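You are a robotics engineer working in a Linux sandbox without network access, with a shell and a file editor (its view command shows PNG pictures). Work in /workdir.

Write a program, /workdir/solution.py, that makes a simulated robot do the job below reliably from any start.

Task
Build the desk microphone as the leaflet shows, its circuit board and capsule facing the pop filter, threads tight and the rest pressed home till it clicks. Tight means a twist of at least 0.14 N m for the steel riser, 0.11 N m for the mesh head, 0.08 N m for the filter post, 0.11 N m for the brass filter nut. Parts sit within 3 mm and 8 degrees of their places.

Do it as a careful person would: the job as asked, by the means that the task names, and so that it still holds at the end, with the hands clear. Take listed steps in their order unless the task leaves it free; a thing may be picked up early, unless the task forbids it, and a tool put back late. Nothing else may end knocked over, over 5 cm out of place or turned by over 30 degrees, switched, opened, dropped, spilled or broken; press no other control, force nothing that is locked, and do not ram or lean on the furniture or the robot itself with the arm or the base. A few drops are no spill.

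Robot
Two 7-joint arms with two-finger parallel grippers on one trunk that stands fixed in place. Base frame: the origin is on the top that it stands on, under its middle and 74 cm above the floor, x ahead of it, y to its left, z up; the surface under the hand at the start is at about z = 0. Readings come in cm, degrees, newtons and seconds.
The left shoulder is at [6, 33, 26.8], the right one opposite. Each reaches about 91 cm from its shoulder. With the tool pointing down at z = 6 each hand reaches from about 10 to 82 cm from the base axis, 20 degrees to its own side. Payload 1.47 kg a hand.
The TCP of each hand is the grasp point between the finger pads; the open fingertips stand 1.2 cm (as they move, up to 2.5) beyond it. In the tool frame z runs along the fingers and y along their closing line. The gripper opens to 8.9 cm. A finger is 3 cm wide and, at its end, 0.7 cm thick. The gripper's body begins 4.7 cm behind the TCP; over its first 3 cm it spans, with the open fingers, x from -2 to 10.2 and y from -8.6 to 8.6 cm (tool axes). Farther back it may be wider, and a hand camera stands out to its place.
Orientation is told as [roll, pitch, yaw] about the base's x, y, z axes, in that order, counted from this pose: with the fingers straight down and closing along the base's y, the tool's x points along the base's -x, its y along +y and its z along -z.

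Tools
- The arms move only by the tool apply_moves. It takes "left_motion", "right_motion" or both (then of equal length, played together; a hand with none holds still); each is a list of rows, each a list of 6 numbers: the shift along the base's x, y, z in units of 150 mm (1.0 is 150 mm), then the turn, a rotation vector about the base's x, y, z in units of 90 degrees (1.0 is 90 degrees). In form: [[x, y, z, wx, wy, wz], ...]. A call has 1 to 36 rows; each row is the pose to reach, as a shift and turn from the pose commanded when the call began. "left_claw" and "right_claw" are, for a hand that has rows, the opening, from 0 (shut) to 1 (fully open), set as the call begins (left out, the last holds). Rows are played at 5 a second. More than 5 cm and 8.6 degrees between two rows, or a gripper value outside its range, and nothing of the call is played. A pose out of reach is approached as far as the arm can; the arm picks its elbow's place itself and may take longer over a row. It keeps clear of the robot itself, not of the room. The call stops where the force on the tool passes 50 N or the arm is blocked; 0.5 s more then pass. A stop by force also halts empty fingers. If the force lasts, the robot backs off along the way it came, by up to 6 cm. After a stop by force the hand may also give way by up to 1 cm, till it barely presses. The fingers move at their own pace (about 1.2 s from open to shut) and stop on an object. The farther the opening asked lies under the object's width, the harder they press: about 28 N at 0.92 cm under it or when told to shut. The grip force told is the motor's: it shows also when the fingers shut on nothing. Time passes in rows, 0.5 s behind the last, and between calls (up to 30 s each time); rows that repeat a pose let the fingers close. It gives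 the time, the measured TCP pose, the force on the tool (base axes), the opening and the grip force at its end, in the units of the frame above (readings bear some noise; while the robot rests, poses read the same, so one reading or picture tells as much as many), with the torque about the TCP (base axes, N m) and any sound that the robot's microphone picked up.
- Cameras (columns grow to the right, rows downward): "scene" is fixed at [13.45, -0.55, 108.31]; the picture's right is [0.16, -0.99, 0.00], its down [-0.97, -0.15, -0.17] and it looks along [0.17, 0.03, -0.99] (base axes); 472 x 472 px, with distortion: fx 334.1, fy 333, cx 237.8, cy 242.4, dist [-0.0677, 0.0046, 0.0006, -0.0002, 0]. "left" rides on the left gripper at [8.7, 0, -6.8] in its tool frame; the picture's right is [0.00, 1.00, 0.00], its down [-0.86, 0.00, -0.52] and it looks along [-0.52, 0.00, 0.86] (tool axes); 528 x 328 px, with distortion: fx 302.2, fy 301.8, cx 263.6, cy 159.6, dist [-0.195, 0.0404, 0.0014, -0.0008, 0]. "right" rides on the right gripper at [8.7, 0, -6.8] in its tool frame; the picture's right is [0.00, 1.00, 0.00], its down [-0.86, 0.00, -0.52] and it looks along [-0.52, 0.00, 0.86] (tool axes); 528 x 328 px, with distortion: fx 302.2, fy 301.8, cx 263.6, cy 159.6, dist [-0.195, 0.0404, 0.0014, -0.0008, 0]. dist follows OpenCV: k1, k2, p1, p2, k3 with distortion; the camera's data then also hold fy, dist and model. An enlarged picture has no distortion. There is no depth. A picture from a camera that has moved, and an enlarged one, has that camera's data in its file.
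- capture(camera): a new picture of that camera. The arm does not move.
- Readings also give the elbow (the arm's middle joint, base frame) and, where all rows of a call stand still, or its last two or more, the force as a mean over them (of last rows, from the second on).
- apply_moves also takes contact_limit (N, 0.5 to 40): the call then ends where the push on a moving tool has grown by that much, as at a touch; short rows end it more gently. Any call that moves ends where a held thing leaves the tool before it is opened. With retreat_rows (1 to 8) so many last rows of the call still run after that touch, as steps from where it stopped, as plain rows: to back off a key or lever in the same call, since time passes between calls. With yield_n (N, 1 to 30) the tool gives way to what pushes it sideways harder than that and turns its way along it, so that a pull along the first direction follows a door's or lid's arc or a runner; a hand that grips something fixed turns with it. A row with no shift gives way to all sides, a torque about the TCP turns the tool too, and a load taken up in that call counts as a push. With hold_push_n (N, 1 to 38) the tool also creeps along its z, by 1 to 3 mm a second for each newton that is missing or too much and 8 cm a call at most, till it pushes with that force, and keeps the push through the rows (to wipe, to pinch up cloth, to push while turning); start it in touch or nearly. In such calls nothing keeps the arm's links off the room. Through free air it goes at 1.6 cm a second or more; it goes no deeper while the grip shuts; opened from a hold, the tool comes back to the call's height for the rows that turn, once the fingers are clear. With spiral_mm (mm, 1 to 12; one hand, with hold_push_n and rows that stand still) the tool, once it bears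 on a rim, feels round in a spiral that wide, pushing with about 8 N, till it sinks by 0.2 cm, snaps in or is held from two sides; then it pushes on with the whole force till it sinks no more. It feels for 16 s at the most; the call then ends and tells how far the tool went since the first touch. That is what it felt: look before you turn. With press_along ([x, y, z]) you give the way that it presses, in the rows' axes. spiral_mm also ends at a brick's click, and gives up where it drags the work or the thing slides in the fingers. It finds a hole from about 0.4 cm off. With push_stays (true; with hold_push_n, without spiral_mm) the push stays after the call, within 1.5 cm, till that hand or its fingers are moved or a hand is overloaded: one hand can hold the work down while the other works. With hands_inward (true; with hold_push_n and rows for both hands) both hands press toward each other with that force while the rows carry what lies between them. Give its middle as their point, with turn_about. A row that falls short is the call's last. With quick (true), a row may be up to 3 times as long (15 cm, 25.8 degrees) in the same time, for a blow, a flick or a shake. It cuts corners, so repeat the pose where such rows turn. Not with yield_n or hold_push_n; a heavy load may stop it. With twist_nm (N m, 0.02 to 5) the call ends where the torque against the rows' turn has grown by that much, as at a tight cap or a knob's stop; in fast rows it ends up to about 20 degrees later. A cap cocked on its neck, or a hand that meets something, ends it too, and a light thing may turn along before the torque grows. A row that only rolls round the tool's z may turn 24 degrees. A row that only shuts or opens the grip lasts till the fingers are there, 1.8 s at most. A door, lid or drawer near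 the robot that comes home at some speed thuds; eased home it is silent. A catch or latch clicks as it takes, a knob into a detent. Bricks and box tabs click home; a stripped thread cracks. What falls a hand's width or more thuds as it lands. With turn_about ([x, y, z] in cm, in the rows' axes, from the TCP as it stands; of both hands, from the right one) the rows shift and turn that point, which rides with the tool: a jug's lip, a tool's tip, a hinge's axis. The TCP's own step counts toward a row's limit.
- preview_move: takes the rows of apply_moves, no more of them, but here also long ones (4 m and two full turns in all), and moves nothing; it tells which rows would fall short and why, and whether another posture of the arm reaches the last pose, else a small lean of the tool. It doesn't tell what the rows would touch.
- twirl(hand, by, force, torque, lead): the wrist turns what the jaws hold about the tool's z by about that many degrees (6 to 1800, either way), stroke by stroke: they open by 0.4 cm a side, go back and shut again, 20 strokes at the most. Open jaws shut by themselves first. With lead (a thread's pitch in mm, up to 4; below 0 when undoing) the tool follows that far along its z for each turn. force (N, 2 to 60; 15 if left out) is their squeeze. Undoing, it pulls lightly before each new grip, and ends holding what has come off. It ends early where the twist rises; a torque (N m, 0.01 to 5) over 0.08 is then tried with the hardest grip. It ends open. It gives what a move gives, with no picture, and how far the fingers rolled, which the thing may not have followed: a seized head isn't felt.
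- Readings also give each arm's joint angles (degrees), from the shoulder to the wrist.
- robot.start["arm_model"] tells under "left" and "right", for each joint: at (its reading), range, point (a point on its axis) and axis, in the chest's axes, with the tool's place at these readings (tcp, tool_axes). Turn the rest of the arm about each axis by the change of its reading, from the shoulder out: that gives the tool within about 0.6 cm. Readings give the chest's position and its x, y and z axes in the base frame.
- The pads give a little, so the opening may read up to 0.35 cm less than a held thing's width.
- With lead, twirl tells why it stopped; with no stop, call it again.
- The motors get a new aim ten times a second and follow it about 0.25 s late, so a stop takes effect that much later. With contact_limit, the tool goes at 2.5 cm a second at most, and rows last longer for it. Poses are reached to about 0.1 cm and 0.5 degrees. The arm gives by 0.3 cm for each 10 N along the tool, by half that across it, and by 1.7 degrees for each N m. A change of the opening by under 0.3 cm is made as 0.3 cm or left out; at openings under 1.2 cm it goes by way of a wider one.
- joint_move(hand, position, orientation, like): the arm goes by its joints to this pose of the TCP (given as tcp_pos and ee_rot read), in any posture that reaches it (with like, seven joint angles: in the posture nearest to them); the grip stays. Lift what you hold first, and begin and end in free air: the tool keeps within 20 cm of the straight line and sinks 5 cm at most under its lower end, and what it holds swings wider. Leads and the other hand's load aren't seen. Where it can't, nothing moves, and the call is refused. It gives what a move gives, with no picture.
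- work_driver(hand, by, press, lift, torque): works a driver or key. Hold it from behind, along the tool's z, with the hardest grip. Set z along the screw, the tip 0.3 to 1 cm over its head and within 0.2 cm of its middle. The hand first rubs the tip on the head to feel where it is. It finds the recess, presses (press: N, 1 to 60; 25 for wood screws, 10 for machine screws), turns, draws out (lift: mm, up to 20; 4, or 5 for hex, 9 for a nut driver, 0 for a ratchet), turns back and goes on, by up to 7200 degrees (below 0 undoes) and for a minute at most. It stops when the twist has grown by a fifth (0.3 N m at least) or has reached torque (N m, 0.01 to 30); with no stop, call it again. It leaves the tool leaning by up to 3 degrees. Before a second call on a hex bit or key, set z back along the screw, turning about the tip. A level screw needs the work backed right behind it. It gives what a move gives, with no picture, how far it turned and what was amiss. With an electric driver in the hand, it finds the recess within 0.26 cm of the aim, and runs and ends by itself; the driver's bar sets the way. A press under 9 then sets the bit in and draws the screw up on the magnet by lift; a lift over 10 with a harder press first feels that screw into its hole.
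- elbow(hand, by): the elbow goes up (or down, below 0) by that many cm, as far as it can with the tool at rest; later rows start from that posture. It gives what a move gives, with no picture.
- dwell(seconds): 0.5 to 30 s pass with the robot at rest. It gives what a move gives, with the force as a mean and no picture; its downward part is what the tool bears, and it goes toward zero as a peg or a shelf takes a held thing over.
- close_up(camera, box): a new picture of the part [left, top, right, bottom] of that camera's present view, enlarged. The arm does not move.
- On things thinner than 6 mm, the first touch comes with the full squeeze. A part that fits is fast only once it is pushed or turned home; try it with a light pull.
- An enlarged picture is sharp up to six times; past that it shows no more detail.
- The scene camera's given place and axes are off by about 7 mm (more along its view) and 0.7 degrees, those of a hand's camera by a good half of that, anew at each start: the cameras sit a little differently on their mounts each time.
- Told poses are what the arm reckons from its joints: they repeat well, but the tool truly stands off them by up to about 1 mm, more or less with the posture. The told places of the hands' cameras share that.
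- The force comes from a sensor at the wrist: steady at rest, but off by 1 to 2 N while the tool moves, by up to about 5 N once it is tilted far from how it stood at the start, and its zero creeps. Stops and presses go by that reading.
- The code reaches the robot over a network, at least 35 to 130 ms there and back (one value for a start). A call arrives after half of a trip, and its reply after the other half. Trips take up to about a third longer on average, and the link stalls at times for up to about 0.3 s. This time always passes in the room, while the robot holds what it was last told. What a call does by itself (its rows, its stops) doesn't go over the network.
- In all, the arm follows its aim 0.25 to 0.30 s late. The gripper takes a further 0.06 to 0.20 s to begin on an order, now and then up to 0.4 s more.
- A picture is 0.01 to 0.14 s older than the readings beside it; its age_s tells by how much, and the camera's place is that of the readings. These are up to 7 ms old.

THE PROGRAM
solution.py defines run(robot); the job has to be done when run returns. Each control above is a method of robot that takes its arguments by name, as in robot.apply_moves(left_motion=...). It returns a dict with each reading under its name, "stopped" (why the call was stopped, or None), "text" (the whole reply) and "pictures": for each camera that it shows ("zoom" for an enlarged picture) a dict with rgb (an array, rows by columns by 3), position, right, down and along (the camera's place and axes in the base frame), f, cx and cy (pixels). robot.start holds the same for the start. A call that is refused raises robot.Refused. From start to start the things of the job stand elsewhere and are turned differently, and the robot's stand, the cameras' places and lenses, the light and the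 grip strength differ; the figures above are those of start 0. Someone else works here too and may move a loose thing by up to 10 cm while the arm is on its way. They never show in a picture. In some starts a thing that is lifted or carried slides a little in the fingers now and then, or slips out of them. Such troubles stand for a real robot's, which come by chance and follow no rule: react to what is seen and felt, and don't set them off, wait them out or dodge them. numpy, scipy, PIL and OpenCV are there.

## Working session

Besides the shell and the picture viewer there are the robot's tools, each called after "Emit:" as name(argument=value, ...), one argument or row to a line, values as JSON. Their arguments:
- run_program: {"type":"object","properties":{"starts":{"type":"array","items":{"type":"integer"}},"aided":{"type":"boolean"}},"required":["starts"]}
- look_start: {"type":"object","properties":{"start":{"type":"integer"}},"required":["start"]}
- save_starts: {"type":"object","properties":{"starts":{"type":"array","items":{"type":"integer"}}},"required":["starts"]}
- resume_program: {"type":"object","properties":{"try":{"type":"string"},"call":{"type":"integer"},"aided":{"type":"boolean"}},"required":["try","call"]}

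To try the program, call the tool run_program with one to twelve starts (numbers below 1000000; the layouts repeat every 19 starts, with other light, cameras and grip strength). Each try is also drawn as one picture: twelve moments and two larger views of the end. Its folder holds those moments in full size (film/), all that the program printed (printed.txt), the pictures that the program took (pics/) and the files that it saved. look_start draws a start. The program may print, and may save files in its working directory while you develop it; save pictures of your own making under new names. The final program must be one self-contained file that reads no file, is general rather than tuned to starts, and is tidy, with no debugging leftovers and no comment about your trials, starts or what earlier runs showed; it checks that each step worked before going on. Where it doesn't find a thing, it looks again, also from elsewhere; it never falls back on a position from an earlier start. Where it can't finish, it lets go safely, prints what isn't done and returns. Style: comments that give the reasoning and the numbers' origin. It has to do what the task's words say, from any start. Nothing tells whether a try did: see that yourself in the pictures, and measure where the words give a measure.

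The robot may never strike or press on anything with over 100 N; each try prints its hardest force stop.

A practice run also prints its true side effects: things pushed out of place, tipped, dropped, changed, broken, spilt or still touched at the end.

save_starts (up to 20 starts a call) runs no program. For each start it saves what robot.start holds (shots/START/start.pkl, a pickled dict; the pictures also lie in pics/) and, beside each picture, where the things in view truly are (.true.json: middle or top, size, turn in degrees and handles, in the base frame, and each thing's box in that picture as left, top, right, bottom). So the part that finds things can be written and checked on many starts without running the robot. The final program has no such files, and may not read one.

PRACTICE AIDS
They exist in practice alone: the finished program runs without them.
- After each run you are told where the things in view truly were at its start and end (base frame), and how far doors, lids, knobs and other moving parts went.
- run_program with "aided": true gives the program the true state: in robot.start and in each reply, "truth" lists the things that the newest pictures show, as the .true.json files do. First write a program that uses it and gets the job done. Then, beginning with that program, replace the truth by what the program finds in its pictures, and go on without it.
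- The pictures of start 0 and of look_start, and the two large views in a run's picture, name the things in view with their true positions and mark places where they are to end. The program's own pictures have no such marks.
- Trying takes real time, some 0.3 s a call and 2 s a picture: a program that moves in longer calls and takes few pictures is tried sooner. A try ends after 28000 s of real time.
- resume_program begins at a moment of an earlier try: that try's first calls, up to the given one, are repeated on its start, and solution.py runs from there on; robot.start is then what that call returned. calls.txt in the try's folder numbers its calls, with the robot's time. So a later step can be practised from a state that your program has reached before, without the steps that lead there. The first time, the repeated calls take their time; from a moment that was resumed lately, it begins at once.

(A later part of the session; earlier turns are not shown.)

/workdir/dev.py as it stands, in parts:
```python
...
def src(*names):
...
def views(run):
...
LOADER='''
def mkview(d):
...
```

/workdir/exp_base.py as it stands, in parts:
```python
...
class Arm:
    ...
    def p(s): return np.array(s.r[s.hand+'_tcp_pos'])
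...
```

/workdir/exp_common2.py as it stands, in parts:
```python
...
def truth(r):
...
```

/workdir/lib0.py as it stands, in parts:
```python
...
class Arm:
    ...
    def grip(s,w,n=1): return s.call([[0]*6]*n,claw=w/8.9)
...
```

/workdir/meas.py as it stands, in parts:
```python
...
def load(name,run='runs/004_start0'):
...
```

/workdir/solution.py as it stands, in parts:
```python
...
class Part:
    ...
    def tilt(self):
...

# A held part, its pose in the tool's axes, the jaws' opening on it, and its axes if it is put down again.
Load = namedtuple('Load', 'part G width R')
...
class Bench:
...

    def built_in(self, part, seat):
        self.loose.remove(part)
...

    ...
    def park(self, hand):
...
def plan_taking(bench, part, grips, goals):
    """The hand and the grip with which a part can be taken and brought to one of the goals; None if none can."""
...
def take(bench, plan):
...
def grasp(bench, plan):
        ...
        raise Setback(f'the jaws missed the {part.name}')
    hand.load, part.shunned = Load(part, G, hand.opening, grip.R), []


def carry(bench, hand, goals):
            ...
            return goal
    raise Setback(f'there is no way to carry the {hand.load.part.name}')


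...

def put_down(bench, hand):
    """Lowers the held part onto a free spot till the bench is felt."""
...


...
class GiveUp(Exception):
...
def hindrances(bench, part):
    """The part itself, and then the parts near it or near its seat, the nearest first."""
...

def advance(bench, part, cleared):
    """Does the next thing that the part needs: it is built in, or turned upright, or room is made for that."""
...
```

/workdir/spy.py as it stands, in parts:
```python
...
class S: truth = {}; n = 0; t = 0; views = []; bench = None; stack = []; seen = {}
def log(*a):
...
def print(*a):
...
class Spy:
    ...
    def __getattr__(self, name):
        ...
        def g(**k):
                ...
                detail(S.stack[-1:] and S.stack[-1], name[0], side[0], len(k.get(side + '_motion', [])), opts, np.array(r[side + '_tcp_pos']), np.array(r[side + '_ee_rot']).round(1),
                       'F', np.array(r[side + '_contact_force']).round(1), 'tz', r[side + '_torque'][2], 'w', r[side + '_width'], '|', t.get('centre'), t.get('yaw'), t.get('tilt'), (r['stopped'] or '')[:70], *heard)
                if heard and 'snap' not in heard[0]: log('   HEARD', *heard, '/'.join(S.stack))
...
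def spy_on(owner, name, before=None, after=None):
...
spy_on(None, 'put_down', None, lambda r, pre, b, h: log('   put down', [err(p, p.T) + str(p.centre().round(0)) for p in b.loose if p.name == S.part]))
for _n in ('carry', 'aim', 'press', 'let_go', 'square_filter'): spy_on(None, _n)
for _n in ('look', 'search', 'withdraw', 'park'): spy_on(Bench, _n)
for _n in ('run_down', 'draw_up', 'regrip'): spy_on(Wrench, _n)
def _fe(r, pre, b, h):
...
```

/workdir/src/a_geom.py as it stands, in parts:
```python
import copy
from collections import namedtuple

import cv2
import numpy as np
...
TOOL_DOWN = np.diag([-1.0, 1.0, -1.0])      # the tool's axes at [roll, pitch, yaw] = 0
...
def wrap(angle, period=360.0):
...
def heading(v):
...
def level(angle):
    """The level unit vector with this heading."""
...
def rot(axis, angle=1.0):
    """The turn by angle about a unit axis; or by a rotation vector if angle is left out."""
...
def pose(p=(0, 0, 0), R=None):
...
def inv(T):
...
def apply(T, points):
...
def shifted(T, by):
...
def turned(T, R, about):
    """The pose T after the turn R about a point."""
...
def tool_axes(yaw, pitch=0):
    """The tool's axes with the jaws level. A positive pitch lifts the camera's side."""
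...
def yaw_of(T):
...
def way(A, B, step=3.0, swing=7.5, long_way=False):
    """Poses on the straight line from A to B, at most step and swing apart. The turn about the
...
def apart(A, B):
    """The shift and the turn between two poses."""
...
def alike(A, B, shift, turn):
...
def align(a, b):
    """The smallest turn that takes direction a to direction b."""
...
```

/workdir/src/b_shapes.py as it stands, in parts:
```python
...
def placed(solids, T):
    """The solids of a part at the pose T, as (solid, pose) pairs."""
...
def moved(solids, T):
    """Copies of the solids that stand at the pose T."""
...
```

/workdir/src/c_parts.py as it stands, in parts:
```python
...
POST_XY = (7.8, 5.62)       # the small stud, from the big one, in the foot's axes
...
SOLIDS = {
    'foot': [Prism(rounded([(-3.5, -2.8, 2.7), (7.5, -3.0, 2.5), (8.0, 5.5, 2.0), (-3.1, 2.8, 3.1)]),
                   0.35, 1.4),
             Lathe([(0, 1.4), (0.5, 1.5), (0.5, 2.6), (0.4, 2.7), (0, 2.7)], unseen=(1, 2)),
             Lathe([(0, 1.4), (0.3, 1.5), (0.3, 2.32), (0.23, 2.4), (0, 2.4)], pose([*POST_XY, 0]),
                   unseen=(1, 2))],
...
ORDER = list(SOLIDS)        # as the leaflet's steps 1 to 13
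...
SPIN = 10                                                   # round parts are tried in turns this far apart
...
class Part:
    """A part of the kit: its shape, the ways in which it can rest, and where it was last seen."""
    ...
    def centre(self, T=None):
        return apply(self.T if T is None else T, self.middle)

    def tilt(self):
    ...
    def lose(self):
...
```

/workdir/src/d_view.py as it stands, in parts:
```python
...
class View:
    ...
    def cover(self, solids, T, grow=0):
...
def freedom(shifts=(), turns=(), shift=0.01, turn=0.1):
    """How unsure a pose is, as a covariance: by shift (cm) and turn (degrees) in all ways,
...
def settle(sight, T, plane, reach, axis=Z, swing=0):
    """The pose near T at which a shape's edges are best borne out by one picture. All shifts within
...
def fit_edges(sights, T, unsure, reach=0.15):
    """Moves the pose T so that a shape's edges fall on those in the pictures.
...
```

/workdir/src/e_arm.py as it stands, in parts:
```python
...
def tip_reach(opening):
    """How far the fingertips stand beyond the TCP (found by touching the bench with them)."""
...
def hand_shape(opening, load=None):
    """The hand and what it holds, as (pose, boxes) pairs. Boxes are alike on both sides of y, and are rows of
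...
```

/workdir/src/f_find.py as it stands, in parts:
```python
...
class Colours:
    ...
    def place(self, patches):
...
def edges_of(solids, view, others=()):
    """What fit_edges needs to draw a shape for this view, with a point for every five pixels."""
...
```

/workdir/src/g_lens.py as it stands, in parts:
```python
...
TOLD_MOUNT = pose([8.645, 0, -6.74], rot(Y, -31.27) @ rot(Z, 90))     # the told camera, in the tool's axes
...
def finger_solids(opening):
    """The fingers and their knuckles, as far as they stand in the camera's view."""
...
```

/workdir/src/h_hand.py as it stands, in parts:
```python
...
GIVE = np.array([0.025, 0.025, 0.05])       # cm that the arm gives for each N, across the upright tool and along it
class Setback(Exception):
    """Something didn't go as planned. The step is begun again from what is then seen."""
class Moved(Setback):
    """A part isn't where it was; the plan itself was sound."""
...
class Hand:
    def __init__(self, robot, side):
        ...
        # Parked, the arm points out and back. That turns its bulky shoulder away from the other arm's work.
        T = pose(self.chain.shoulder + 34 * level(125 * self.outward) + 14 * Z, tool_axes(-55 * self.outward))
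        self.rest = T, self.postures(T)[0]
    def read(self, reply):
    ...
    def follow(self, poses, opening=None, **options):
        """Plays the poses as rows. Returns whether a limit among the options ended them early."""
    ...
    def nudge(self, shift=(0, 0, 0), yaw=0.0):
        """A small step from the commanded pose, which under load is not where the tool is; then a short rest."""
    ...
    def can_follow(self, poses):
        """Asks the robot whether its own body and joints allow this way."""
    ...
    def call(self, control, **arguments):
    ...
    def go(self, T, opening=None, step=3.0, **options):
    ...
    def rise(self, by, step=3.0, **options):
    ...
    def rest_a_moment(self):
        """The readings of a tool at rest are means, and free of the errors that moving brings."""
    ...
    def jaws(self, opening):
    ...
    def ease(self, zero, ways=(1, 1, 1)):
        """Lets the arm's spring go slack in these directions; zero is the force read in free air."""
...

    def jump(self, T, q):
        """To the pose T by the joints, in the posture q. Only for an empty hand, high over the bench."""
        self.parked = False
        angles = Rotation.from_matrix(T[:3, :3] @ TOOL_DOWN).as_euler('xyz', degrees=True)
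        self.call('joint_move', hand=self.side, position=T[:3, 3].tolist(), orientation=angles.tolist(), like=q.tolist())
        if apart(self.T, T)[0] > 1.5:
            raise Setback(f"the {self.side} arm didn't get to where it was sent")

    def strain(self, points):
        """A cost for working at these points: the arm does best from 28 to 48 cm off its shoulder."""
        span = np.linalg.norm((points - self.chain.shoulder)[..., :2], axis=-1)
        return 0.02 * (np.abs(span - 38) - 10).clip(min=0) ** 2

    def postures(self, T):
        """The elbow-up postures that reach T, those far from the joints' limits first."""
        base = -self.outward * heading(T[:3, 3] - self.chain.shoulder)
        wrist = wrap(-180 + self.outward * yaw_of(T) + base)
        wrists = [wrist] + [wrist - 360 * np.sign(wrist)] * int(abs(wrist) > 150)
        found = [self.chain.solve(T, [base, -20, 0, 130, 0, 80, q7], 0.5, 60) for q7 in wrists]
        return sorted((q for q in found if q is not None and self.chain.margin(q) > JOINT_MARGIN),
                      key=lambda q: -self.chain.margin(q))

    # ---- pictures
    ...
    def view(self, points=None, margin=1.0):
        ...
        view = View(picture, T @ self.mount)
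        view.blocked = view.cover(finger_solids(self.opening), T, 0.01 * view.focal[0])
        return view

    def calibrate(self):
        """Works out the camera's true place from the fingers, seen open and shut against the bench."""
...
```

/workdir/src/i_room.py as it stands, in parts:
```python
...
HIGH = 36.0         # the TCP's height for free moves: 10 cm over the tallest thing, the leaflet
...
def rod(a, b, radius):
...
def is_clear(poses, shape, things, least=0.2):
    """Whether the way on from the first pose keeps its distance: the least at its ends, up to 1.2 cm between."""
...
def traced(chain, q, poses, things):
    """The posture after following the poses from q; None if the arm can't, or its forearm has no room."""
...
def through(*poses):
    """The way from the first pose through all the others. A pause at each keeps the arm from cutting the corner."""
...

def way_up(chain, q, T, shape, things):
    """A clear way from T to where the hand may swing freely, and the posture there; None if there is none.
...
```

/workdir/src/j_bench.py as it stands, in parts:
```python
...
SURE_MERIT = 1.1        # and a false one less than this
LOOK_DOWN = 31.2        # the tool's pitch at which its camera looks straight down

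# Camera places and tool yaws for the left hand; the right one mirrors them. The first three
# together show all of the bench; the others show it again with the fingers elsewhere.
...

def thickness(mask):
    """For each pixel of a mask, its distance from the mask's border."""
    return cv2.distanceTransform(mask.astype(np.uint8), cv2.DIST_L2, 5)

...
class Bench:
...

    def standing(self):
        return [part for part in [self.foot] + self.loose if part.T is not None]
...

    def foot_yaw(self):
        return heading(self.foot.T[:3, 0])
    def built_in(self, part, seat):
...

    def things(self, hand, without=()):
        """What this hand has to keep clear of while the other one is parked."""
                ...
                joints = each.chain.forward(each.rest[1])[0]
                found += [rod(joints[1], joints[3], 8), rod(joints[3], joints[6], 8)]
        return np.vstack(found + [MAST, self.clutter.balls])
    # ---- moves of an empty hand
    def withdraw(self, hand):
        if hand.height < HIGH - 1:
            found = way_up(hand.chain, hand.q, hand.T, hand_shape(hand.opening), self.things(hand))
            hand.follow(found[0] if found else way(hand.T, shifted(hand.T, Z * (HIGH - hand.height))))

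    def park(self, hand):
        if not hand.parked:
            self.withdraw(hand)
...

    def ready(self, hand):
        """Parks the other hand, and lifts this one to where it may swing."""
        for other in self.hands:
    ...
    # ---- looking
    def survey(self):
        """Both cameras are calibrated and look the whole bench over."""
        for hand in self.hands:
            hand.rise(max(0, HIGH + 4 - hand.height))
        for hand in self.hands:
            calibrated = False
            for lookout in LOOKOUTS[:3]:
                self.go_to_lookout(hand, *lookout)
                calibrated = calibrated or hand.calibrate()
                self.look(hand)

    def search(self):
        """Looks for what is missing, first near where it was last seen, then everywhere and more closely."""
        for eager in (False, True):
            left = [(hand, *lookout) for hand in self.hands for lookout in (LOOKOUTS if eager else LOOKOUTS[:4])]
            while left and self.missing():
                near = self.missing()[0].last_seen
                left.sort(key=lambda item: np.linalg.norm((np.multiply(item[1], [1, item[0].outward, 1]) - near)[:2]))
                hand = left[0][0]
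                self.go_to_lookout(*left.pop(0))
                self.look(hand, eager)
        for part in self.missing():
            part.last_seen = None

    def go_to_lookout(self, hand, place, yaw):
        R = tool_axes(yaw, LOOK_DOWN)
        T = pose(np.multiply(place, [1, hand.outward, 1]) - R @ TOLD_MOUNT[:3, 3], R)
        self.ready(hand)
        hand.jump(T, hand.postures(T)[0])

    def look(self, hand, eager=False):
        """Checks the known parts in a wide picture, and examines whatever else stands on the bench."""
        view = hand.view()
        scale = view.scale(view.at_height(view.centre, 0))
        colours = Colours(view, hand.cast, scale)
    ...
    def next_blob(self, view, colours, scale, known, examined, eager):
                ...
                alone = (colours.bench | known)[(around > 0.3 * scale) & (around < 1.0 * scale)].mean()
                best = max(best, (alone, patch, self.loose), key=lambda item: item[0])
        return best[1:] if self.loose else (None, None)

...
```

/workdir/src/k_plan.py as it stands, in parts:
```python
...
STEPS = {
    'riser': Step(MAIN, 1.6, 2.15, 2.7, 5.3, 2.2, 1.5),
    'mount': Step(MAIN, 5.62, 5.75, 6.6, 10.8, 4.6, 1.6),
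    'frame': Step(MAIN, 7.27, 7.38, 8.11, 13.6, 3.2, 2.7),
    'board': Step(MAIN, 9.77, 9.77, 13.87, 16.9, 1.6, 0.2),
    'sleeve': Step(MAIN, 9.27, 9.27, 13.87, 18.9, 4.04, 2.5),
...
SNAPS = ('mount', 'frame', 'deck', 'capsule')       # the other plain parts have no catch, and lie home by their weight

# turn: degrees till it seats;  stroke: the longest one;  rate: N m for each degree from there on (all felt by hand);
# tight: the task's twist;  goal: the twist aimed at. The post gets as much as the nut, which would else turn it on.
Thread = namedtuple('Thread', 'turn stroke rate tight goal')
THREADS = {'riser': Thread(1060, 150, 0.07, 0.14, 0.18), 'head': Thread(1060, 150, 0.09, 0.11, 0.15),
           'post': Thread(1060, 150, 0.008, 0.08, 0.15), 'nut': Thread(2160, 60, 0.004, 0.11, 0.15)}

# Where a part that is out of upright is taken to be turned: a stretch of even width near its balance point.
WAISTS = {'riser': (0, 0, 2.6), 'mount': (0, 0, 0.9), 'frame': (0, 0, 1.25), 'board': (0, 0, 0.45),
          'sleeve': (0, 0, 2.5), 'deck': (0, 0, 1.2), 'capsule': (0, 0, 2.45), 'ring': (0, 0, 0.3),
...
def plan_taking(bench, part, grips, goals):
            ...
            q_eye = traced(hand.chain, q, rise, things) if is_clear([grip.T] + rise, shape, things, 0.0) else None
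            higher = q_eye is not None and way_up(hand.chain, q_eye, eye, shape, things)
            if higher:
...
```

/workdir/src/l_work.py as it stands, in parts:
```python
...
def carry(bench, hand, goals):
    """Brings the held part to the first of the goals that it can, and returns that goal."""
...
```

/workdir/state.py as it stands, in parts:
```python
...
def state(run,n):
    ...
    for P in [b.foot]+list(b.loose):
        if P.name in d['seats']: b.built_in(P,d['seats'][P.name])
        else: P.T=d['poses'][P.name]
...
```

```bash
cd /workdir && cat > sub.py <<'E'
def sub(f,a,b):
    import glob
    f=glob.glob(f'/workdir/src/{f}_*.py')[0] if len(f)==1 else f
    s=open(f).read(); assert s.count(a)==1,(f,a[:60],s.count(a)); open(f,'w').write(s.replace(a,b))
def between(f,a,b,new):
    import glob
    f=glob.glob(f'/workdir/src/{f}_*.py')[0] if len(f)==1 else f
    s=open(f).read(); assert s.count(a)==1,(f,a,s.count(a)); i=s.index(a); j=s.index(b,i+1) if b else len(s); open(f,'w').write(s[:i]+new+s[j:])
E
python3 - <<'E'
from sub import *
# ---- hand
sub('h',"""        view.blocked = view.cover(finger_solids(self.opening), T, 0.01 * view.focal[0])
""","""        view.blocked = view.cover(finger_solids(self.opening), T, 0.01 * view.focal[0])
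        if self.load:
            view.blocked |= view.cover(self.load.part.solids, T @ self.load.G, 5)
""")
sub('h',"""        self.call('joint_move', hand=self.side, position=T[:3, 3].tolist(), orientation=angles.tolist(), like=q.tolist())
""","""        self.call('joint_move', hand=self.side, position=T[:3, 3].tolist(), orientation=angles.tolist(), like=q.tolist())
""")
between('h',"    def jump(self, T, q):","    def strain",'''    def jump(self, T, q):
        """To the pose T by the joints, in the posture q. Only for an empty hand, high over the bench."""
        try:
            self.by_joints(T, q)
        except Setback:     # the robot finds no way where the straight line leads over its shoulder
            self.by_joints(*self.stance(10, 0))
            self.by_joints(T, q)

    def by_joints(self, T, q):
        self.parked = False
        angles = Rotation.from_matrix(T[:3, :3] @ TOOL_DOWN).as_euler('xyz', degrees=True)
        self.call('joint_move', hand=self.side, position=T[:3, 3].tolist(), orientation=angles.tolist(), like=q.tolist())
        if apart(self.T, T)[0] > 1.5:
            raise Setback(f"the {self.side} arm didn't get to where it was sent")

    def stance(self, bearing):
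        """A high pose with the arm swung outward by so many degrees and the wrist unwound, and its posture."""
        bearing *= self.outward
        T = pose(self.chain.shoulder + 34 * level(bearing) + 14 * Z, tool_axes(bearing + 180))
        return T, self.postures(T)[0]

''')
sub('h',"self.stance(10, 0)","self.stance(10)")
between('h',"        T = pose(self.chain.shoulder + 34 * level(125","\n    def read","        self.rest = self.stance(125)\n")
# ---- room
between('i',"def way_up(",None,'''def ways_up(chain, q, T, shape, things):
    """Clear ways from T to where the hand may swing freely, each with the posture there.
    Close to the robot, a way leads forward before the hand is raised."""
    for up, out in ((0, 0), (8, 0), (16, 0), (2, 8), (16, 10), (8, 16)):
        bend = shifted(T, Z * np.clip(HIGH - T[2, 3], 0, up) + X * out)
        poses = through(T, bend, pose([max(bend[0, 3], 22), bend[1, 3], max(HIGH, T[2, 3])], tool_axes(yaw_of(T))))
        if is_clear([T] + poses, shape, things):
            q_top = traced(chain, q, poses, things)
            if q_top is not None:
                yield poses, q_top


''')
sub('k',"way_up(hand.chain, q_eye, eye, shape, things)","next(ways_up(hand.chain, q_eye, eye, shape, things), None)")
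# ---- bench
sub('j',"LOOK_DOWN = 31.2        # the tool's pitch at which its camera looks straight down\n","")
between('j',"# Camera places and tool yaws","\n\ndef thickness",'''# Camera places, and the tool's yaw and pitch, for the left hand; the right one mirrors them. At a pitch of 31
# the camera looks straight down. The first looks back along the leaflet's slope; the first three together
# show all of the bench; the others show it again with the fingers elsewhere.
LOOKOUTS = [((70, 22, 46), 180, 10), ((42, 48, 56), 180, 31), ((24, 20, 56), 0, 31), ((44, 4, 48), 180, 31),
            ((30, 52, 48), 0, 31), ((56, 42, 48), 180, 31), ((20, 4, 48), 0, 31), ((62, 12, 52), 180, 31)]
''')
between('j',"    def standing(self):","    def foot_yaw",'''    def unheld(self, parts):
        return [part for part in parts if not any(hand.load and hand.load.part is part for hand in self.hands)]

    def standing(self):
        return [part for part in self.unheld([self.foot] + self.loose) if part.T is not None]

    def missing(self):
        return [part for part in [self.foot] + self.loose if part.T is None and part.last_seen is not None]

''')
sub('j',"found += [rod(joints[1], joints[3], 8), rod(joints[3], joints[6], 8)]","found += [rod(joints[1], joints[3], 10), rod(joints[3], joints[6], 8)]")
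between('j',"    def withdraw(self, hand):","    def park",'''    def withdraw(self, hand):
        if hand.height < HIGH - 1:
            ways = ways_up(hand.chain, hand.q, hand.T, hand_shape(hand.opening, hand.load), self.things(hand))
            straight = way(hand.T, shifted(hand.T, Z * (HIGH - hand.height)))
            hand.follow(next((poses for poses, _ in ways if hand.can_follow(poses)), straight))

''')
between('j',"    def survey(self):","    def look(self",'''    def survey(self):
        """Both cameras are calibrated and look the whole bench over."""
        for hand in self.hands:
            hand.rise(max(0, HIGH + 4 - hand.height))
        for hand in self.hands:
            calibrated = False
            for lookout in LOOKOUTS[:3]:
                if self.go_to_lookout(hand, *lookout):
                    calibrated = calibrated or hand.calibrate()
                    self.look(hand)

    def search(self):
        """Looks for what is missing, first near where it was last seen, then everywhere and more closely."""
        for eager in (False, True):
            left = [(hand, *lookout) for hand in self.hands for lookout in (LOOKOUTS if eager else LOOKOUTS[1:4])]
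            while left and self.missing():
                near = self.missing()[0].last_seen
                left.sort(key=lambda item: np.linalg.norm((np.multiply(item[1], [1, item[0].outward, 1]) - near)[:2]))
                hand = left[0][0]
                if self.go_to_lookout(*left.pop(0)):
                    self.look(hand, eager)
        for part in self.missing():
            part.last_seen = None

    def go_to_lookout(self, hand, place, yaw, pitch):
        """Returns whether the hand got there."""
        R = tool_axes(yaw, pitch)
        T = pose(np.multiply(place, [1, hand.outward, 1]) - R @ TOLD_MOUNT[:3, 3], R)
        self.ready(hand)
        with suppress(Setback):
            hand.jump(T, hand.postures(T)[0])
        return alike(hand.T, T, 1.5, 5)

''')
sub('j',"best = max(best, (alone, patch, self.loose), key","best = max(best, (alone, patch, self.unheld(self.loose)), key")
sub('j',"return best[1:] if self.loose else (None, None)","return best[1:] if best[2] else (None, None)")
sub('a',"from collections import namedtuple\n","from collections import namedtuple\nfrom contextlib import suppress\n")
sub('c',"""        return apply(self.T if T is None else T, self.middle)
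""","""        return apply(self.T if T is None else T, self.middle)
""")
between('k',"# turn: degrees till it seats","\n# Where a part that is out",'''# turn: degrees till it seats;  stroke: the longest one;  rate: N m for each degree from there on (all felt by hand);
# tight: the task's twist;  goal: the twist aimed at, half as much again, which is about what the fingers can bear.
Thread = namedtuple('Thread', 'turn stroke rate tight goal')
THREADS = {'riser': Thread(1060, 150, 0.01, 0.14, 0.2), 'head': Thread(1060, 150, 0.02, 0.11, 0.18),
           'post': Thread(1060, 150, 0.01, 0.08, 0.15), 'nut': Thread(2160, 60, 0.015, 0.11, 0.16)}
''')
E
cat > src/m_build.py <<'E'
# ======================================================================================
# Building a part in.
# ======================================================================================
def measure_foot(bench, hand):
    """Measures the foot anew by its plate: it may have been moved, or have turned with a thread."""
    view, foot = hand.view(), bench.foot
    sight = edges_of(foot.solids[:1], view, placed(foot.solids[1:], foot.T))
    T = settle(sight, foot.T, (X, Y), 1.5, Z, 6)
    T, support = fit_edges([sight], T, freedom([0.5 * X, 0.5 * Y], [3 * Z]))
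    if support < 0.2:       # a true fit has 0.4 or more
        hand.rise(HIGH + 4 - hand.height)
        bench.look(hand)
        raise Moved("the foot isn't where it was")
    foot.T = T
    return support


def measure_held(hand):
    """Measures how the part sits in the fingers. They fix it along y, but it can slide and swivel between them."""
    part, G = hand.load[:2]
    view = hand.view(apply(hand.T @ G, part.corners), 1.3)
    view.blocked[:] = False
    sight = edges_of(part.solids, view, placed(finger_solids(hand.opening)[::4], hand.T))
    x, y, z = hand.T[:3, :3].T
    fits = []
    for slid in (0, 0.35, 0.7, 1.1):
        T = settle(sight, shifted(hand.T @ G, slid * z), (x, 0.3 * y), 0.8, y, 10)
        T, support = fit_edges([sight], T, freedom([0.3 * x, 0.1 * y, (0.2 if slid else 0.05) * z], [3 * y]))
        fits.append((support - 0.05 * bool(slid), T))
    support, T = max(fits, key=lambda fit: fit[0])
    if support < 0.2:       # a true fit has 0.33 or more
        raise Setback(f"the {part.name} doesn't sit in the fingers as it should")
    hand.load = hand.load._replace(G=inv(hand.T) @ T)
    return support


def measure_target(bench, hand, step):
    """Measures the top of what the part goes onto, and returns the foot's pose that goes with it."""
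    foot = bench.foot
    target = [solid for solid in foot.solids[1:] if np.linalg.norm(solid.place[:2, 3] - step.xy) < 1
              and apply(solid.place, solid.corners())[:, 2].max() > step.rim - 5.6 and solid not in bench.unsteady()]
    others = placed([solid for solid in foot.solids if solid not in target], foot.T)
    corners = np.vstack([apply(foot.T @ solid.place, solid.corners()) for solid in target])
    sight = edges_of(target, hand.view(corners[corners[:, 2] > step.rim - 5.6], 1.0), others)
    T = settle(sight, foot.T, (X, Y), 0.6)
    return fit_edges([sight], T, freedom([0.3 * X, 0.3 * Y], [2 * Z] * (hand.load.part.name == 'board')))


def aim(bench, hand, step, goal):
    """Brings the held part right over its seat."""
    spin = inv(bench.foot.T @ pose([*step.xy, step.home])) @ goal[1] @ hand.load.G
    measure_foot(bench, hand)
    measure_held(hand)
    T, support = measure_target(bench, hand, step)
    over = (T if support > 0.15 else bench.foot.T) @ pose([*step.xy, step.rim + 0.8], spin[:3, :3])
    over[:3, :3] = align(over[:3, 2], Z) @ over[:3, :3]
    hand.follow(way(hand.T, over @ inv(hand.load.G), 1.0) + [over @ inv(hand.load.G)])


def insert(hand, step, zero):
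    """Lowers the part till it sits, and tells whether it does. Where it stops short, it is pushed
    lightly, and then felt round with. Its height is known to about 0.1 cm."""
    def short():
        return (hand.T @ hand.load.G)[2, 3] - step.sits

    allowed = min(0.25, 0.4 * (step.rim - step.sits))       # the deck's rim is only 0.27 cm over its seat
    for _ in range(6):
        if not hand.rise(-short() - 0.6, step=0.15, contact_limit=3):
            return False        # there is nothing under it
        before = short()
        hand.push(5)
        if short() > max(allowed, before - 0.2):
            hand.push(8, spiral_mm=3)
            allowed = 0.25
        if short() < allowed:
            hand.ease(zero, (1, 1, 0))
            return short() > -0.5
        hand.ease(zero)
    return False


def press(hand, zero):
    """Presses the part till it clicks, which takes about 20 N, and tells whether it did. The arm's give turns up to
    half of a push sideways, which would cock the part; so each small step also gives way to the force from the side."""
    for _ in range(30):
        push = hand.force - zero
        if 'snap' in hand.sounds or push[2] > 34:
            break
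        hand.nudge(push * GIVE * [1, 1, 0] - 0.15 * Z)
    for share in (0.4, 0.6, 1.0):
        hand.ease(zero, (1, 1, share))
    return 'snap' in hand.sounds


def snap_in(hand, zero):
    """Presses the held part home. One that is cocked drops straight when it is let go, and is then pressed again."""
    load, hand.load, level_grip = hand.load, None, hand.T
    clicked = press(hand, zero)
    if not clicked:
        hand.jaws(load.width + 0.8)
        hand.go(level_grip)
        hand.jaws(0)
        clicked = press(hand, zero)
    hand.load = load._replace(width=hand.opening)
    return clicked


def seat(bench, hand, goal):
    """Sets the held part onto its seat, and presses it home if it has a catch."""
    part = hand.load.part
    for _ in range(3):
        aim(bench, hand, STEPS[part.name], goal)
        hand.rest_a_moment()
        over, zero, hand.sounds = hand.T, hand.force, ''
        if insert(hand, STEPS[part.name], zero) and (part.name not in SNAPS or snap_in(hand, zero)):
            return hand.ease(zero)
        hand.follow(way(hand.T, over, 0.5) + through(over, goal[0]))
    raise Setback(f"the {part.name} doesn't go in")


class Wrench:
    """The hand at work on a thread: it turns the part through a window of yaws, lets go, and turns back."""

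    def __init__(self, hand, window):
        self.hand, self.window, self.part, self.width = hand, window, hand.load.part, hand.load.width
        self.step, self.thread = STEPS[self.part.name], THREADS[self.part.name]
        self.axis, self.first = (hand.T @ hand.load.G)[:3, 3], yaw_of(hand.T)
        self.total, self.slack = 0.0, 0.0       # degrees turned; the twist that is read with the jaws open
        self.taken_at = 0.0                     # where in the window the jaws were shut; None while they are open
        hand.load = None

    def used(self):
        """How far through the window the hand has come."""
        return wrap(self.first - yaw_of(self.hand.T) - self.window / 2) + self.window / 2

    def rolled(self, T, by, pace):
        """The poses that turn T clockwise about the thread's axis, by up to pace degrees a row."""
        count = int(np.ceil(abs(by) / pace))
        return [turned(T, rot(Z, -by * (k + 1) / count), self.axis) for k in range(count)]

    def roll(self, by, pace, **options):
        """Returns whether a limit among the options ended the turn."""
        poses = self.rolled(self.hand.T, by, pace)
        return self.hand.follow(poses + poses[-1:], **options)

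    def release(self):
        if self.taken_at is not None:
            self.total, self.taken_at = self.total + self.used() - self.taken_at, None
            self.hand.jaws(self.width + 1.0)

    def regrip(self, at=0.0):
        """Takes hold anew, so far into the window."""
        hand, step = self.hand, self.step
        self.release()
        height = step.sits - (step.sits - step.home) * np.clip(self.total / self.thread.turn, 0, 1)
        centred = pose([*self.axis[:2], height + step.tips + tip_reach(self.width)], tool_axes(yaw_of(hand.T)))
        poses = way(hand.T, centred, 1.0) + self.rolled(centred, at - self.used(), 22)     # such long rows may only roll
        hand.follow(poses + poses[-1:] * 3)
        force, self.slack = hand.force, hand.torque[2]
        hand.jaws(0)
        self.taken_at = self.used()
        if abs(hand.opening - self.width) > 0.4:
            self.release()
            raise Setback(f'the {self.part.name} has fallen off its thread')
        self.axis[:2] += ((hand.force - force) * GIVE)[:2]      # the jaws have found the true axis

    def run_down(self, until):
        """Turns till the thread seats, and tells whether it does before so many degrees have been turned in all.
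        A stop comes some 0.3 s late, so the first stroke and those near the seat are slow."""
        while self.total < until - 5:
            stroke = min(self.window - self.used(), until - self.total)
            fast = 0 < self.total < 0.85 * self.thread.turn - stroke
            if self.roll(stroke, 20 if fast else 6, hold_push_n=3, twist_nm=0.15 if fast else 0.05) \
                    and self.draw_up(0.05, 20) > 0.04:
                return True
            self.regrip()
        return False

    def draw_up(self, goal, limit):
        """Turns in small steps, by limit at most, till the thread bears this twist; returns the most that it bore.
        The twist is read at rest, since a turning thread gives short peaks that are far higher."""
        self.regrip()
        twist = most = 0.0
        while twist < goal and limit > 0:
            by = np.clip((goal + 0.01 - twist) / self.thread.rate, 1, 4)
            if self.used() + by > self.window + 2:
                self.regrip()
            self.hand.nudge(yaw=-by)
            twist, limit = self.hand.torque[2] - self.slack, limit - by
            most = max(most, twist)
        return most

    def back_off(self, by):
        while by > 5:
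            stroke = min(by, self.window)
            self.regrip(stroke)
            self.roll(-stroke, 8)
            by -= stroke

    def tighten(self):
        """Runs the thread down and draws it up."""
        seated = self.run_down(1.6 * self.thread.turn)
        twist = self.draw_up(self.thread.goal, 60) if seated else 0.0
        self.release()
        print(self.part.name, seated, 'turned', round(self.total), 'twist', round(twist, 3))
        return twist


def filter_error(bench, hand):
    """By how many degrees the filter is turned from its place, going by a picture from above it."""
    measure_foot(bench, hand)
    part = next(part for part in bench.seats if part.name == 'filter')
    T = bench.foot.T @ bench.seats[part]
    view = hand.view(apply(T, part.corners), 1.0)
    sight = edges_of(part.solids, view)
    T, support = fit_edges([sight], settle(sight, T, (X, Y), 1.0, Z, 15), freedom([0.3 * X, 0.3 * Y], [3 * Z], turn=0.5))
    return wrap(heading(T[:3, 0]) - bench.foot_yaw())


def square_filter(bench, hand, yaw, lead):
    """The nut drags the filter round as it comes down. Shutting the jaws on the disc turns it back."""
    half = 90 + 180 * round((yaw - bench.foot_yaw() - 90) / 180)
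    over_nut = shifted(hand.T, 7 * Z)
    hand.go(over_nut, step=1.0)
    hand.jaws(7.2)
    hand.follow(through(over_nut, pose(over_nut[:3, 3], tool_axes(bench.foot_yaw() + half))))
    filter_error(bench, hand)
    T = bench.foot.T @ pose([*POST_XY, 0], rot(Z, lead)) @ pose([0, -5.0, 20.7], tool_axes(half))
    over = shifted(T, Z * (over_nut[2, 3] - T[2, 3]))
    hand.follow(through(hand.T, over))
    hand.go(T, step=0.5, contact_limit=4)
    hand.jaws(0)
    hand.rest_a_moment()
    hand.jaws(5.0)
    hand.follow(through(hand.T, over))
    filter_error(bench, hand)
    hand.jaws(3.0)
    hand.follow(through(hand.T, over_nut))


def build_in(bench, hand):
    part, step = hand.load.part, STEPS[hand.load.part.name]
    goal = carry(bench, hand, seat_goals)
    seat(bench, hand, goal)
    if part.name in THREADS:
        wrench = Wrench(hand, SPIN * (len(goal) - 2))
        part.lose()
        if part.name == 'nut':
            wrench.run_down(1.6 * wrench.thread.turn)
            print('first seat', wrench.total + wrench.used() - wrench.taken_at)
            wrench.back_off(BACK)
            wrench.release()
            square_filter(bench, hand, wrench.first - wrench.window / 2, 0)
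            wrench.regrip()
        wrench.tighten()
        hand.rise(part.height - step.tips + 1, step=1.0)
        if part.name == 'nut':
            hand.rise(4.5)
            hand.jaws(7.2)
            filter_error(bench, hand)
    else:
        let_go(hand, hand.load, 1.0)
    bench.built_in(part, pose([*step.xy, step.home]))


E
python3 - <<'E'
from sub import *
sub('j',"""    def things(self, hand""",'''    def unsteady(self):
        """The solids whose place is unsure: the filter droops and swings till the nut holds it."""
        return [solid for solid in self.foot.solids if solid.owner == 'filter']

    def things(self, hand''')
E
grep -n "owner" src/*.py | head -3
```

```text
src/j_bench.py:52:        return [solid for solid in self.foot.solids if solid.owner == 'filter']
```

```bash
cd /workdir && python3 - <<'E'
from sub import *
between('j',"    def unsteady(self):","    def things(self, hand","")
sub('m'," and solid not in bench.unsteady()]","]")
E
cat > /tmp/t.py <<'E'
from dev import *
import collections
exec(src(*'abcdefghijk')); exec(LOADER)
P={n:Part(n) for n in ORDER}; R=collections.defaultdict(list)
for s in (0,4,5,6,7,10,11):
  for d in views(f'033_start{s}'):
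    if not d['load'] or d['part'] not in ('nut','filter','post','head','riser'): continue
    v=mkview(d); v.blocked|=v.cover(P[d['load'][0]].solids,d['T']@d['load'][1],5); F=d['poses']['foot']
    t=d['truth']; stack={n:moved(SOLIDS[n],S) for n,S in d['seats'].items()}
    if d['tag'].endswith('measure_foot'):
        out=[]
        for skip in (0,1):
            rest=SOLIDS['foot'][1:]+[x for n,l in stack.items() if not(skip and n=='filter') for x in l]
            sight=edges_of(SOLIDS['foot'][:1],v,placed(rest,F))
            T,sup=fit_edges([sight],settle(sight,F,(X,Y),1.5,Z,6),freedom([.5*X,.5*Y],[3*Z]))
            out+=[sup,np.linalg.norm((apply(T,[1.9,1,0])-t['foot']['centre'])[:2]),wrap(heading(T[:3,0])-t['foot']['yaw'])]
        R[d['part']].append(out)
    if d['tag'].endswith('measure_target') and d['part']=='nut':
        out=[]
        for target,others in ((stack['post']+stack['filter'][::2],stack['filter'][1:2]),(stack['post'],stack['filter']),(stack['post'],[])):
            sight=edges_of(target,v,placed(others,F))
            T,sup=fit_edges([sight],settle(sight,F,(X,Y),.6),freedom([.3*X,.3*Y]))
            out.append('%.2f %s'%(sup,((apply(T,[*POST_XY,0])-t['post']['centre'])@d['T'][:3,:3])[:2].round(2)))
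        print(s,out)
for k,r in R.items(): print(k,np.min(r,0).round(2),np.max(r,0).round(2))
E
OMP_NUM_THREADS=1 timeout 500 python3 -c "import sys; sys.path.insert(0,'.'); exec(open('/tmp/t.py').read())"; grep -h -B3 "BUILT nut\|inserted" runs/033_start{0,4,6,7,10,11}/log.txt | grep -A1 "held" | tail -0; for s in 0 4 6 7 10 11; do grep -E "held|target" runs/033_start$s/log.txt | tail -2 | cut -c1-150; done
```

```text
0 ['0.47 [-0.18  0.02]', '0.57 [-0.16  0.02]', '0.37 [-0.17  0.02]']
4 ['0.31 [-0.13 -0.1 ]', '0.44 [-0.01 -0.08]', '0.25 [-0.05 -0.09]']
6 ['0.40 [-0.12  0.17]', '0.56 [-0.12  0.18]', '0.34 [-0.13  0.17]']
7 ['0.32 [-0.07  0.09]', '0.43 [0.07 0.07]', '0.33 [0.09 0.05]']
10 ['0.44 [-0.01  0.07]', '0.57 [-0.01  0.07]', '0.38 [-0.01  0.07]']
11 ['0.36 [-0.19 -0.09]', '0.45 [-0.16 -0.09]', '0.29 [-0.16 -0.09]']
riser [ 0.44  0.21 -0.99  0.44  0.21 -0.99] [0.58 0.37 1.18 0.58 0.37 1.18]
head [ 0.57  0.07 -0.57  0.57  0.07 -0.57] [0.86 0.32 0.34 0.86 0.32 0.34]
post [ 0.56  0.01 -0.51  0.56  0.01 -0.51] [0.82 0.36 0.29 0.82 0.36 0.29]
filter [ 0.53  0.07 -0.75  0.53  0.07 -0.75] [0.73 0.53 0.8  0.73 0.53 0.8 ]
nut [ 0.47  0.03 -0.97  0.47  0.03 -0.97] [0.66 0.2  0.72 0.66 0.2  0.72]
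[1640 2392s]    held 0.50 [ 0.18 -0.03  0.04] tilt 0.2/0 -> [-0.22  0.04  0.27] tilt 1.6/0
[1641 2392s]    target 0.47 [-0.04  0.03  0.28]
[1642 2631s]    held 0.44 [-0.1  -0.09  0.06] tilt 0.6/0 -> [-0.11 -0.1   0.06] tilt 0.7/0
[1643 2631s]    target 0.32 [-0.19 -0.03  0.23]
[1744 2639s]    held 0.53 [-0.03  0.13  0.01] tilt 0.1/0 -> [-0.01  0.12  0.03] tilt 0.5/0
[1745 2639s]    target 0.40 [-0.17  0.17  0.25]
[1536 2332s]    held 0.53 [0.11 0.12 0.01] tilt 0.3/0 -> [0.1  0.12 0.03] tilt 0.3/0
[1537 2332s]    target 0.32 [-0.12  0.19  0.25]
[1716 2486s]    held 0.47 [0.06 0.08 0.02] tilt 0.1/0 -> [-0.12  0.08  0.21] tilt 1.4/0
[1717 2486s]    target 0.44 [-0.04  0.1   0.24]
[1688 2459s]    held 0.53 [-0.06 -0.04  0.04] tilt 0.1/0 -> [-0.12 -0.04  0.04] tilt 0.9/0
[1689 2459s]    target 0.36 [-0.11 -0.04  0.23]
```

```bash
cd /workdir && cat > held.py <<'E'
import re,sys,glob,numpy as np
n=0
for f in sorted(sum([glob.glob(f'runs/{r}_*/log.txt') for r in sys.argv[1:]],[])):
    part=None
    for l in open(f):
        m=re.search(r'TAKE (\w+)',l)
        if m: part=m[1]
        if '   held ' in l and 'truth' not in l:
            a,b=[np.array(x.split(),float) for x in re.findall(r'\[([-\d. ]+)\]',l)[-2:]]; n+=1
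            if abs(a).max()>0.27 or abs(b).max()>0.27 or abs(a-b)[2]>0.13: print(f[5:-8],part,l.strip()[:140])
print(n)
E
python3 held.py 033 031 032
```

```text
033_start0 riser [81 135s]    held 0.54 [ 0.03 -0.   -0.01] tilt 0.4/1 -> [-0.23 -0.    0.24] tilt 0.6/1
033_start0 deck [641 950s]    held 0.59 [ 0.13 -0.03 -0.1 ] tilt 0.2/0 -> [-0.03 -0.02  0.24] tilt 0.2/0
033_start0 head [798 1227s]    held 0.43 [-0.    0.03  0.  ] tilt 0.4/0 -> [-0.04  0.02  0.15] tilt 0.1/0
033_start0 post [1373 1999s]    held 0.50 [ 0.13 -0.08 -0.28] tilt 0.3/0 -> [ 0.28 -0.06 -0.2 ] tilt 1.2/0
033_start0 nut [1640 2392s]    held 0.50 [ 0.18 -0.03  0.04] tilt 0.2/0 -> [-0.22  0.04  0.27] tilt 1.6/0
033_start10 nut [1716 2486s]    held 0.47 [0.06 0.08 0.02] tilt 0.1/0 -> [-0.12  0.08  0.21] tilt 1.4/0
033_start2 deck [666 984s]    held 0.57 [ 0.03  0.03 -0.11] tilt 0.5/0 -> [ 0.   -0.    0.11] tilt 0.6/0
033_start3 riser [80 132s]    held 0.55 [ 0.05 -0.19  0.04] tilt 0.1/0 -> [-0.2  -0.21  0.31] tilt 1.2/0
033_start4 frame [509 897s]    held 0.56 [ 0.13 -0.06 -0.4 ] tilt 0.3/0 yaw -0.0 -> [ 0.03 -0.07 -0.02] tilt 0.4/0 yaw -0.0
114
```

```bash
cd /workdir && cat > /tmp/t.py <<'E'
from dev import *
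import collections
exec(src(*'abcdefghijk')); exec(LOADER)
P={n:Part(n) for n in ORDER}
for s in range(12):
  for d in views(f'033_start{s}'):
    if not d['tag'].endswith('measure_held'): continue
    v=mkview(d); v.blocked[:]=False; part=P[d['load'][0]]; G=d['load'][1]; H=d['T']; t=d['truth'].get(part.name)
    sight=edges_of(part.solids,v,placed(finger_solids(d['opening'])[::4],H)); x,y,z=H[:3,:3].T; out=[]
    for slid in (0,0.35,0.7):
        T=settle(sight,shifted(H@G,slid*z),(x,0.3*y),0.8,y,10)
        T,sup=fit_edges([sight],T,freedom([0.3*x,0.1*y,(0.2 if slid else 0.05)*z],[3*y]))
        out.append((sup,((part.centre(T)-t['centre'])@H[:3,:3])[::2]))
    if max(o[0] for o in out[1:])>out[0][0]+0.02: print(s,part.name,((part.centre(H@G)-t['centre'])@H[:3,:3])[::2].round(2),' | '.join('%.2f %s'%(a,b.round(2)) for a,b in out))
E
OMP_NUM_THREADS=1 timeout 550 python3 -c "import sys; sys.path.insert(0,'.'); exec(open('/tmp/t.py').read())"
```

```text
0 riser [ 0.03 -0.01] 0.49 [-0.01  0.03] | 0.59 [-0.23  0.24] | 0.54 [-0.36  0.4 ]
0 mount [0.05 0.01] 0.59 [-0.02  0.1 ] | 0.63 [-0.08  0.17] | 0.44 [-0.23  0.5 ]
0 board [0.07 0.03] 0.44 [-0.05  0.04] | 0.46 [-0.33  0.29] | 0.36 [-0.53  0.54]
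0 sleeve [ 0.05 -0.04] 0.67 [-0.07  0.07] | 0.71 [-0.12  0.13] | 0.42 [-0.36  0.51]
0 deck [ 0.14 -0.01] 0.47 [0.11 0.07] | 0.64 [-0.03  0.24] | 0.53 [-0.13  0.34]
0 head [ 0. -0.] 0.41 [0.04 0.03] | 0.48 [-0.04  0.15] | 0.30 [-0.12  0.64]
0 nut [0.14 0.02] 0.48 [0.01 0.05] | 0.55 [-0.22  0.27] | 0.50 [-0.33  0.38]
2 deck [ 0.12 -0.12] 0.45 [ 0.14 -0.06] | 0.62 [0.   0.11] | 0.43 [-0.16  0.3 ]
3 riser [0.05 0.03] 0.51 [0.   0.09] | 0.60 [-0.2   0.31] | 0.55 [-0.3   0.43]
4 frame [ 0.13 -0.41] 0.42 [ 0.17 -0.33] | 0.61 [ 0.03 -0.02] | 0.60 [0.01 0.02]
4 deck [0.13 0.03] 0.63 [0.07 0.05] | 0.65 [0.03 0.1 ] | 0.35 [-0.21  0.45]
4 capsule [0.13 0.04] 0.33 [0.07 0.04] | 0.29 [-0.15  0.32] | 0.37 [-0.57  0.87]
5 riser [ 0.03 -0.01] 0.54 [-0.01  0.03] | 0.58 [-0.15  0.19] | 0.49 [-0.29  0.36]
6 board [0.01 0.01] 0.43 [-0.06  0.02] | 0.47 [-0.37  0.3 ] | 0.43 [-0.58  0.51]
6 nut [-0.04 -0.  ] 0.53 [-0.01  0.03] | 0.57 [-0.21  0.2 ] | 0.51 [-0.3   0.28]
7 riser [ 0.02 -0.  ] 0.63 [-0.01  0.03] | 0.66 [-0.13  0.17] | 0.60 [-0.22  0.29]
9 mount [ 0.18 -0.  ] 0.55 [0.13 0.06] | 0.57 [0.08 0.11] | 0.32 [-0.11  0.55]
10 nut [0.06 0.01] 0.45 [0.05 0.04] | 0.52 [-0.12  0.21] | 0.45 [-0.22  0.32]
11 riser [-0.05  0.02] 0.59 [-0.09  0.05] | 0.62 [-0.21  0.18] | 0.55 [-0.31  0.32]
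11 deck [0.16 0.04] 0.54 [0.11 0.08] | 0.57 [0.05 0.16] | 0.33 [-0.17  0.49]
```

```bash
cd /workdir && python3 - <<'E'
from sub import *
sub('m',"""        fits.append((support - 0.05 * bool(slid), T))
    support, T = max(fits, key=lambda fit: fit[0])
""","""        # A shift along the line of sight hardly shows, so the fit that needs the least change is preferred.
        fits.append((support - 0.05 * bool(slid) - 0.5 * abs((part.centre(T) - part.centre(hand.T @ G)) @ x), support, T))
    _, support, T = max(fits, key=lambda fit: fit[0])
""")
between('m',"    foot = bench.foot\n    target = [","    corners = np.vstack",'''    foot = bench.foot
    target = [solid for solid in foot.solids[1:] if np.linalg.norm(solid.place[:2, 3] - step.xy) < 1
              and apply(solid.place, solid.corners())[:, 2].max() > step.rim - 5.6]
    if hand.load.part.name == 'nut':
        del target[1:]      # only the post: the filter droops till the nut holds it
    others = placed([solid for solid in foot.solids if solid not in target], foot.T)
''')
between('l',"def put_down(bench, hand):",None,'''def lower(hand, by):
    """Lowers the held part, by so much at most, till what is under it is felt."""
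    zero, lowest = hand.force, shifted(hand.T, -by * Z)
    for _ in range(3):      # the sensor's noise may end the way down early
        if not hand.go(lowest, step=0.12, contact_limit=2.5) or (hand.force - zero)[2] > 1.5:
            break
    hand.ease(zero)


def put_down(bench, hand):
    """Sets the held part onto a free spot; if it hasn't been lifted yet and can't be, it stays where it is."""
    part = hand.load.part
    try:
        goal = carry(bench, hand, bench_goals)[-1]
    except NoWay:
        if not alike(hand.T @ hand.load.G, part.T, 0.3, 5):
            raise
        part.shunned.append((hand, hand.T))
    else:
        lower(hand, hand.height - goal[2, 3] + 0.8)
        part.T, part.merit = goal @ hand.load.G, 0.0
    let_go(hand, hand.load, 1.6)


''')
sub('l',"raise Setback(f'there is no way to carry","raise NoWay(f'there is no way to carry")
sub('l',"hand.load, part.shunned = Load(part, G, hand.opening, grip.R), []","hand.load = Load(part, G, hand.opening, grip.R)")
sub('l',"part.T, part.merit = goal @ hand.load.G, 0.0","part.T, part.merit, part.shunned = goal @ hand.load.G, 0.0, []")
sub('h','''# A held part, its pose''','''class NoWay(Setback):
    """A held part can't be brought to where it should go."""


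# A held part, its pose''')
between('n',"def advance(",None,'''def set_aside(bench, part):
    """Puts a part down on a free spot, upright if it can be turned on the way. Returns whether there is a way to."""
    for grips in (next_grips, shifting_grips):
        plan = plan_taking(bench, part, grips, bench_goals)
        if plan:
            take(bench, plan)
            put_down(bench, plan.hand)
            return True
    return False


def advance(bench, part, cleared):
    """Does the next thing that the part needs: it is built in, or turned upright, or room is made for that."""
    ready = part.tilt() < 5
    plan = plan_taking(bench, part, next_grips, seat_goals if ready else bench_goals)
    if plan:
        take(bench, plan)
        return (build_in if ready else put_down)(bench, plan.hand)
    for other in hindrances(bench, part):
        if other not in cleared and set_aside(bench, other):
            return cleared.add(other)
    raise GiveUp(f'there is no way to take the {part.name}')


def shut_in(bench):
    """The parts that the growing microphone would leave no room to take."""
    later, found = copy.copy(bench), []
    later.foot, later.loose, later.seats = copy.copy(bench.foot), list(bench.loose), {}
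    for part in bench.loose:
        if part.T is not None and later.seats and np.linalg.norm(part.centre() - bench.foot.centre()) < 22 \\
                and not plan_taking(later, part, next_grips, bench_goals):
            found.append(part)
        later.built_in(part)
    return found


def attempt(bench, part, action):
    """Does something with a part, from a known state: the hands empty, and the part and the foot in sight."""
    try:
        for hand in bench.hands:
            if hand.load:
                put_down(bench, hand)
        bench.search()
        for needed in (bench.foot, part):
            if needed.T is None:
                raise GiveUp(f"the {needed.name} can't be found")
        action()
        return True
    except Setback as setback:
        print(f'Setback: {setback}.')
        return False


def work_on(bench, part):
    cleared = set()
    for _ in range(16):
        attempt(bench, part, lambda: advance(bench, part, cleared))
        if part in bench.seats:
            return
    raise GiveUp(f'the {part.name} could not be built in')


def leave(bench):
    """Sets down whatever is still held, and takes both hands away."""
    for hand in bench.hands:
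        with suppress(Setback):
            if hand.load:
                lower(hand, hand.height)
                let_go(hand, hand.load, 1.6)
        with suppress(Setback):
            bench.park(hand)


def run(robot):
    bench = Bench(robot)
    try:
        bench.survey()
        bench.search()
        for part in shut_in(bench) if bench.foot.T is not None else ():
            any(attempt(bench, part, lambda: set_aside(bench, part)) for _ in range(4))
        for part in list(bench.loose):
            work_on(bench, part)
    except (GiveUp, Setback) as reason:
        print(f'Not done: {reason}.')
    leave(bench)
''')
between('j',"    def built_in(self","    def things",'''    def built_in(self, part):
        self.loose.remove(part)
        self.seats[part] = pose([*STEPS[part.name].xy, STEPS[part.name].home])
        self.foot.solids = self.foot.solids + moved(part.solids, self.seats[part])

''')
sub('m',"bench.built_in(part, pose([*step.xy, step.home]))","bench.built_in(part)")
sub('plansim.py',"st=STEPS[part.name]; b.built_in(part,pose([*st.xy,st.home]))","b.built_in(part)")
sub('state.py',"b.built_in(P,d['seats'][P.name])","b.built_in(P)")
sub('spy.py',"for _n in ('carry', 'aim', 'press', 'let_go', 'square_filter')","for _n in ('carry', 'aim', 'press', 'let_go', 'square_filter', 'snap_in')")
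sub('spy.py',"for _n in ('run_down', 'draw_up', 'regrip')","spy_on(None, 'shut_in', None, lambda r, pre, b: log('   shut in', [p.name for p in r]))\nspy_on(None, 'press', None, lambda r, pre, h, z: r or log('   NO CLICK'))\nfor _n in ('run_down', 'draw_up', 'regrip', 'back_off')")
sub('spy.py',"""(r['stopped'] or '')[:70], *heard)""","""(r['stopped'] or '')[:70], *heard, *([f"pf {[(S.truth[n]['yaw'], S.truth[n]['tilt']) for n in ('post', 'filter') if n in S.truth]}"] if getattr(S, 'part', None) == 'nut' else []))""")
E
cat > nutexp.py <<'E'
BACK = 60
def shut_in(bench): return []
_work_on = work_on
def work_on(bench, part):
    global BACK
    BACK = (40, 120, 300)[int(abs(bench.hands[0].lens.focal[0]) * 1000) % 3]
    if part.name in ('post', 'filter', 'nut'): log('BACK', BACK); _work_on(bench, part)
E
cat mk2.sh; cat spy.py nutexp.py > /tmp/spy2.py; ./mk2.sh /tmp/spy2.py; python3 -m pyflakes solution.py 2>&1 | head; OMP_NUM_THREADS=1 timeout 500 python3 plansim.py 9 3 2>&1 | tail -5
```

```text
#!/bin/sh
# ./mk2.sh [extra files] -> solution.py = src pieces + extras
cd /workdir; cat src/[a-z]_*.py "$@" > solution.py
python3.13: No module named pyflakes
9 ris:Tr ris:Bl[150] mou:Br fra:Sl fra:Tl fra:Br boa:Bl sle:Sl(10s) sle:Sl(11s) sle:Sl(11s) sle:Sl(11s) deck:FAIL(1s) cap:Tr cap:Bl rin:Sl rin:Br hea:Tr hea:Br[150](5s) pos:Br[150] fil:Sr fil:Bl nut:Bl[60] 58s
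3 ris:Tr ris:Br[150] mou:Bl fra:Tr fra:Br boa:Bl sle:Bl dec:Br cap:Sr cap:Tr cap:Bl rin:Sl rin:Bl hea:Sr hea:Tl hea:Bl[150] pos:Br[150] fil:Bl nut:Bl[60] 8s
```

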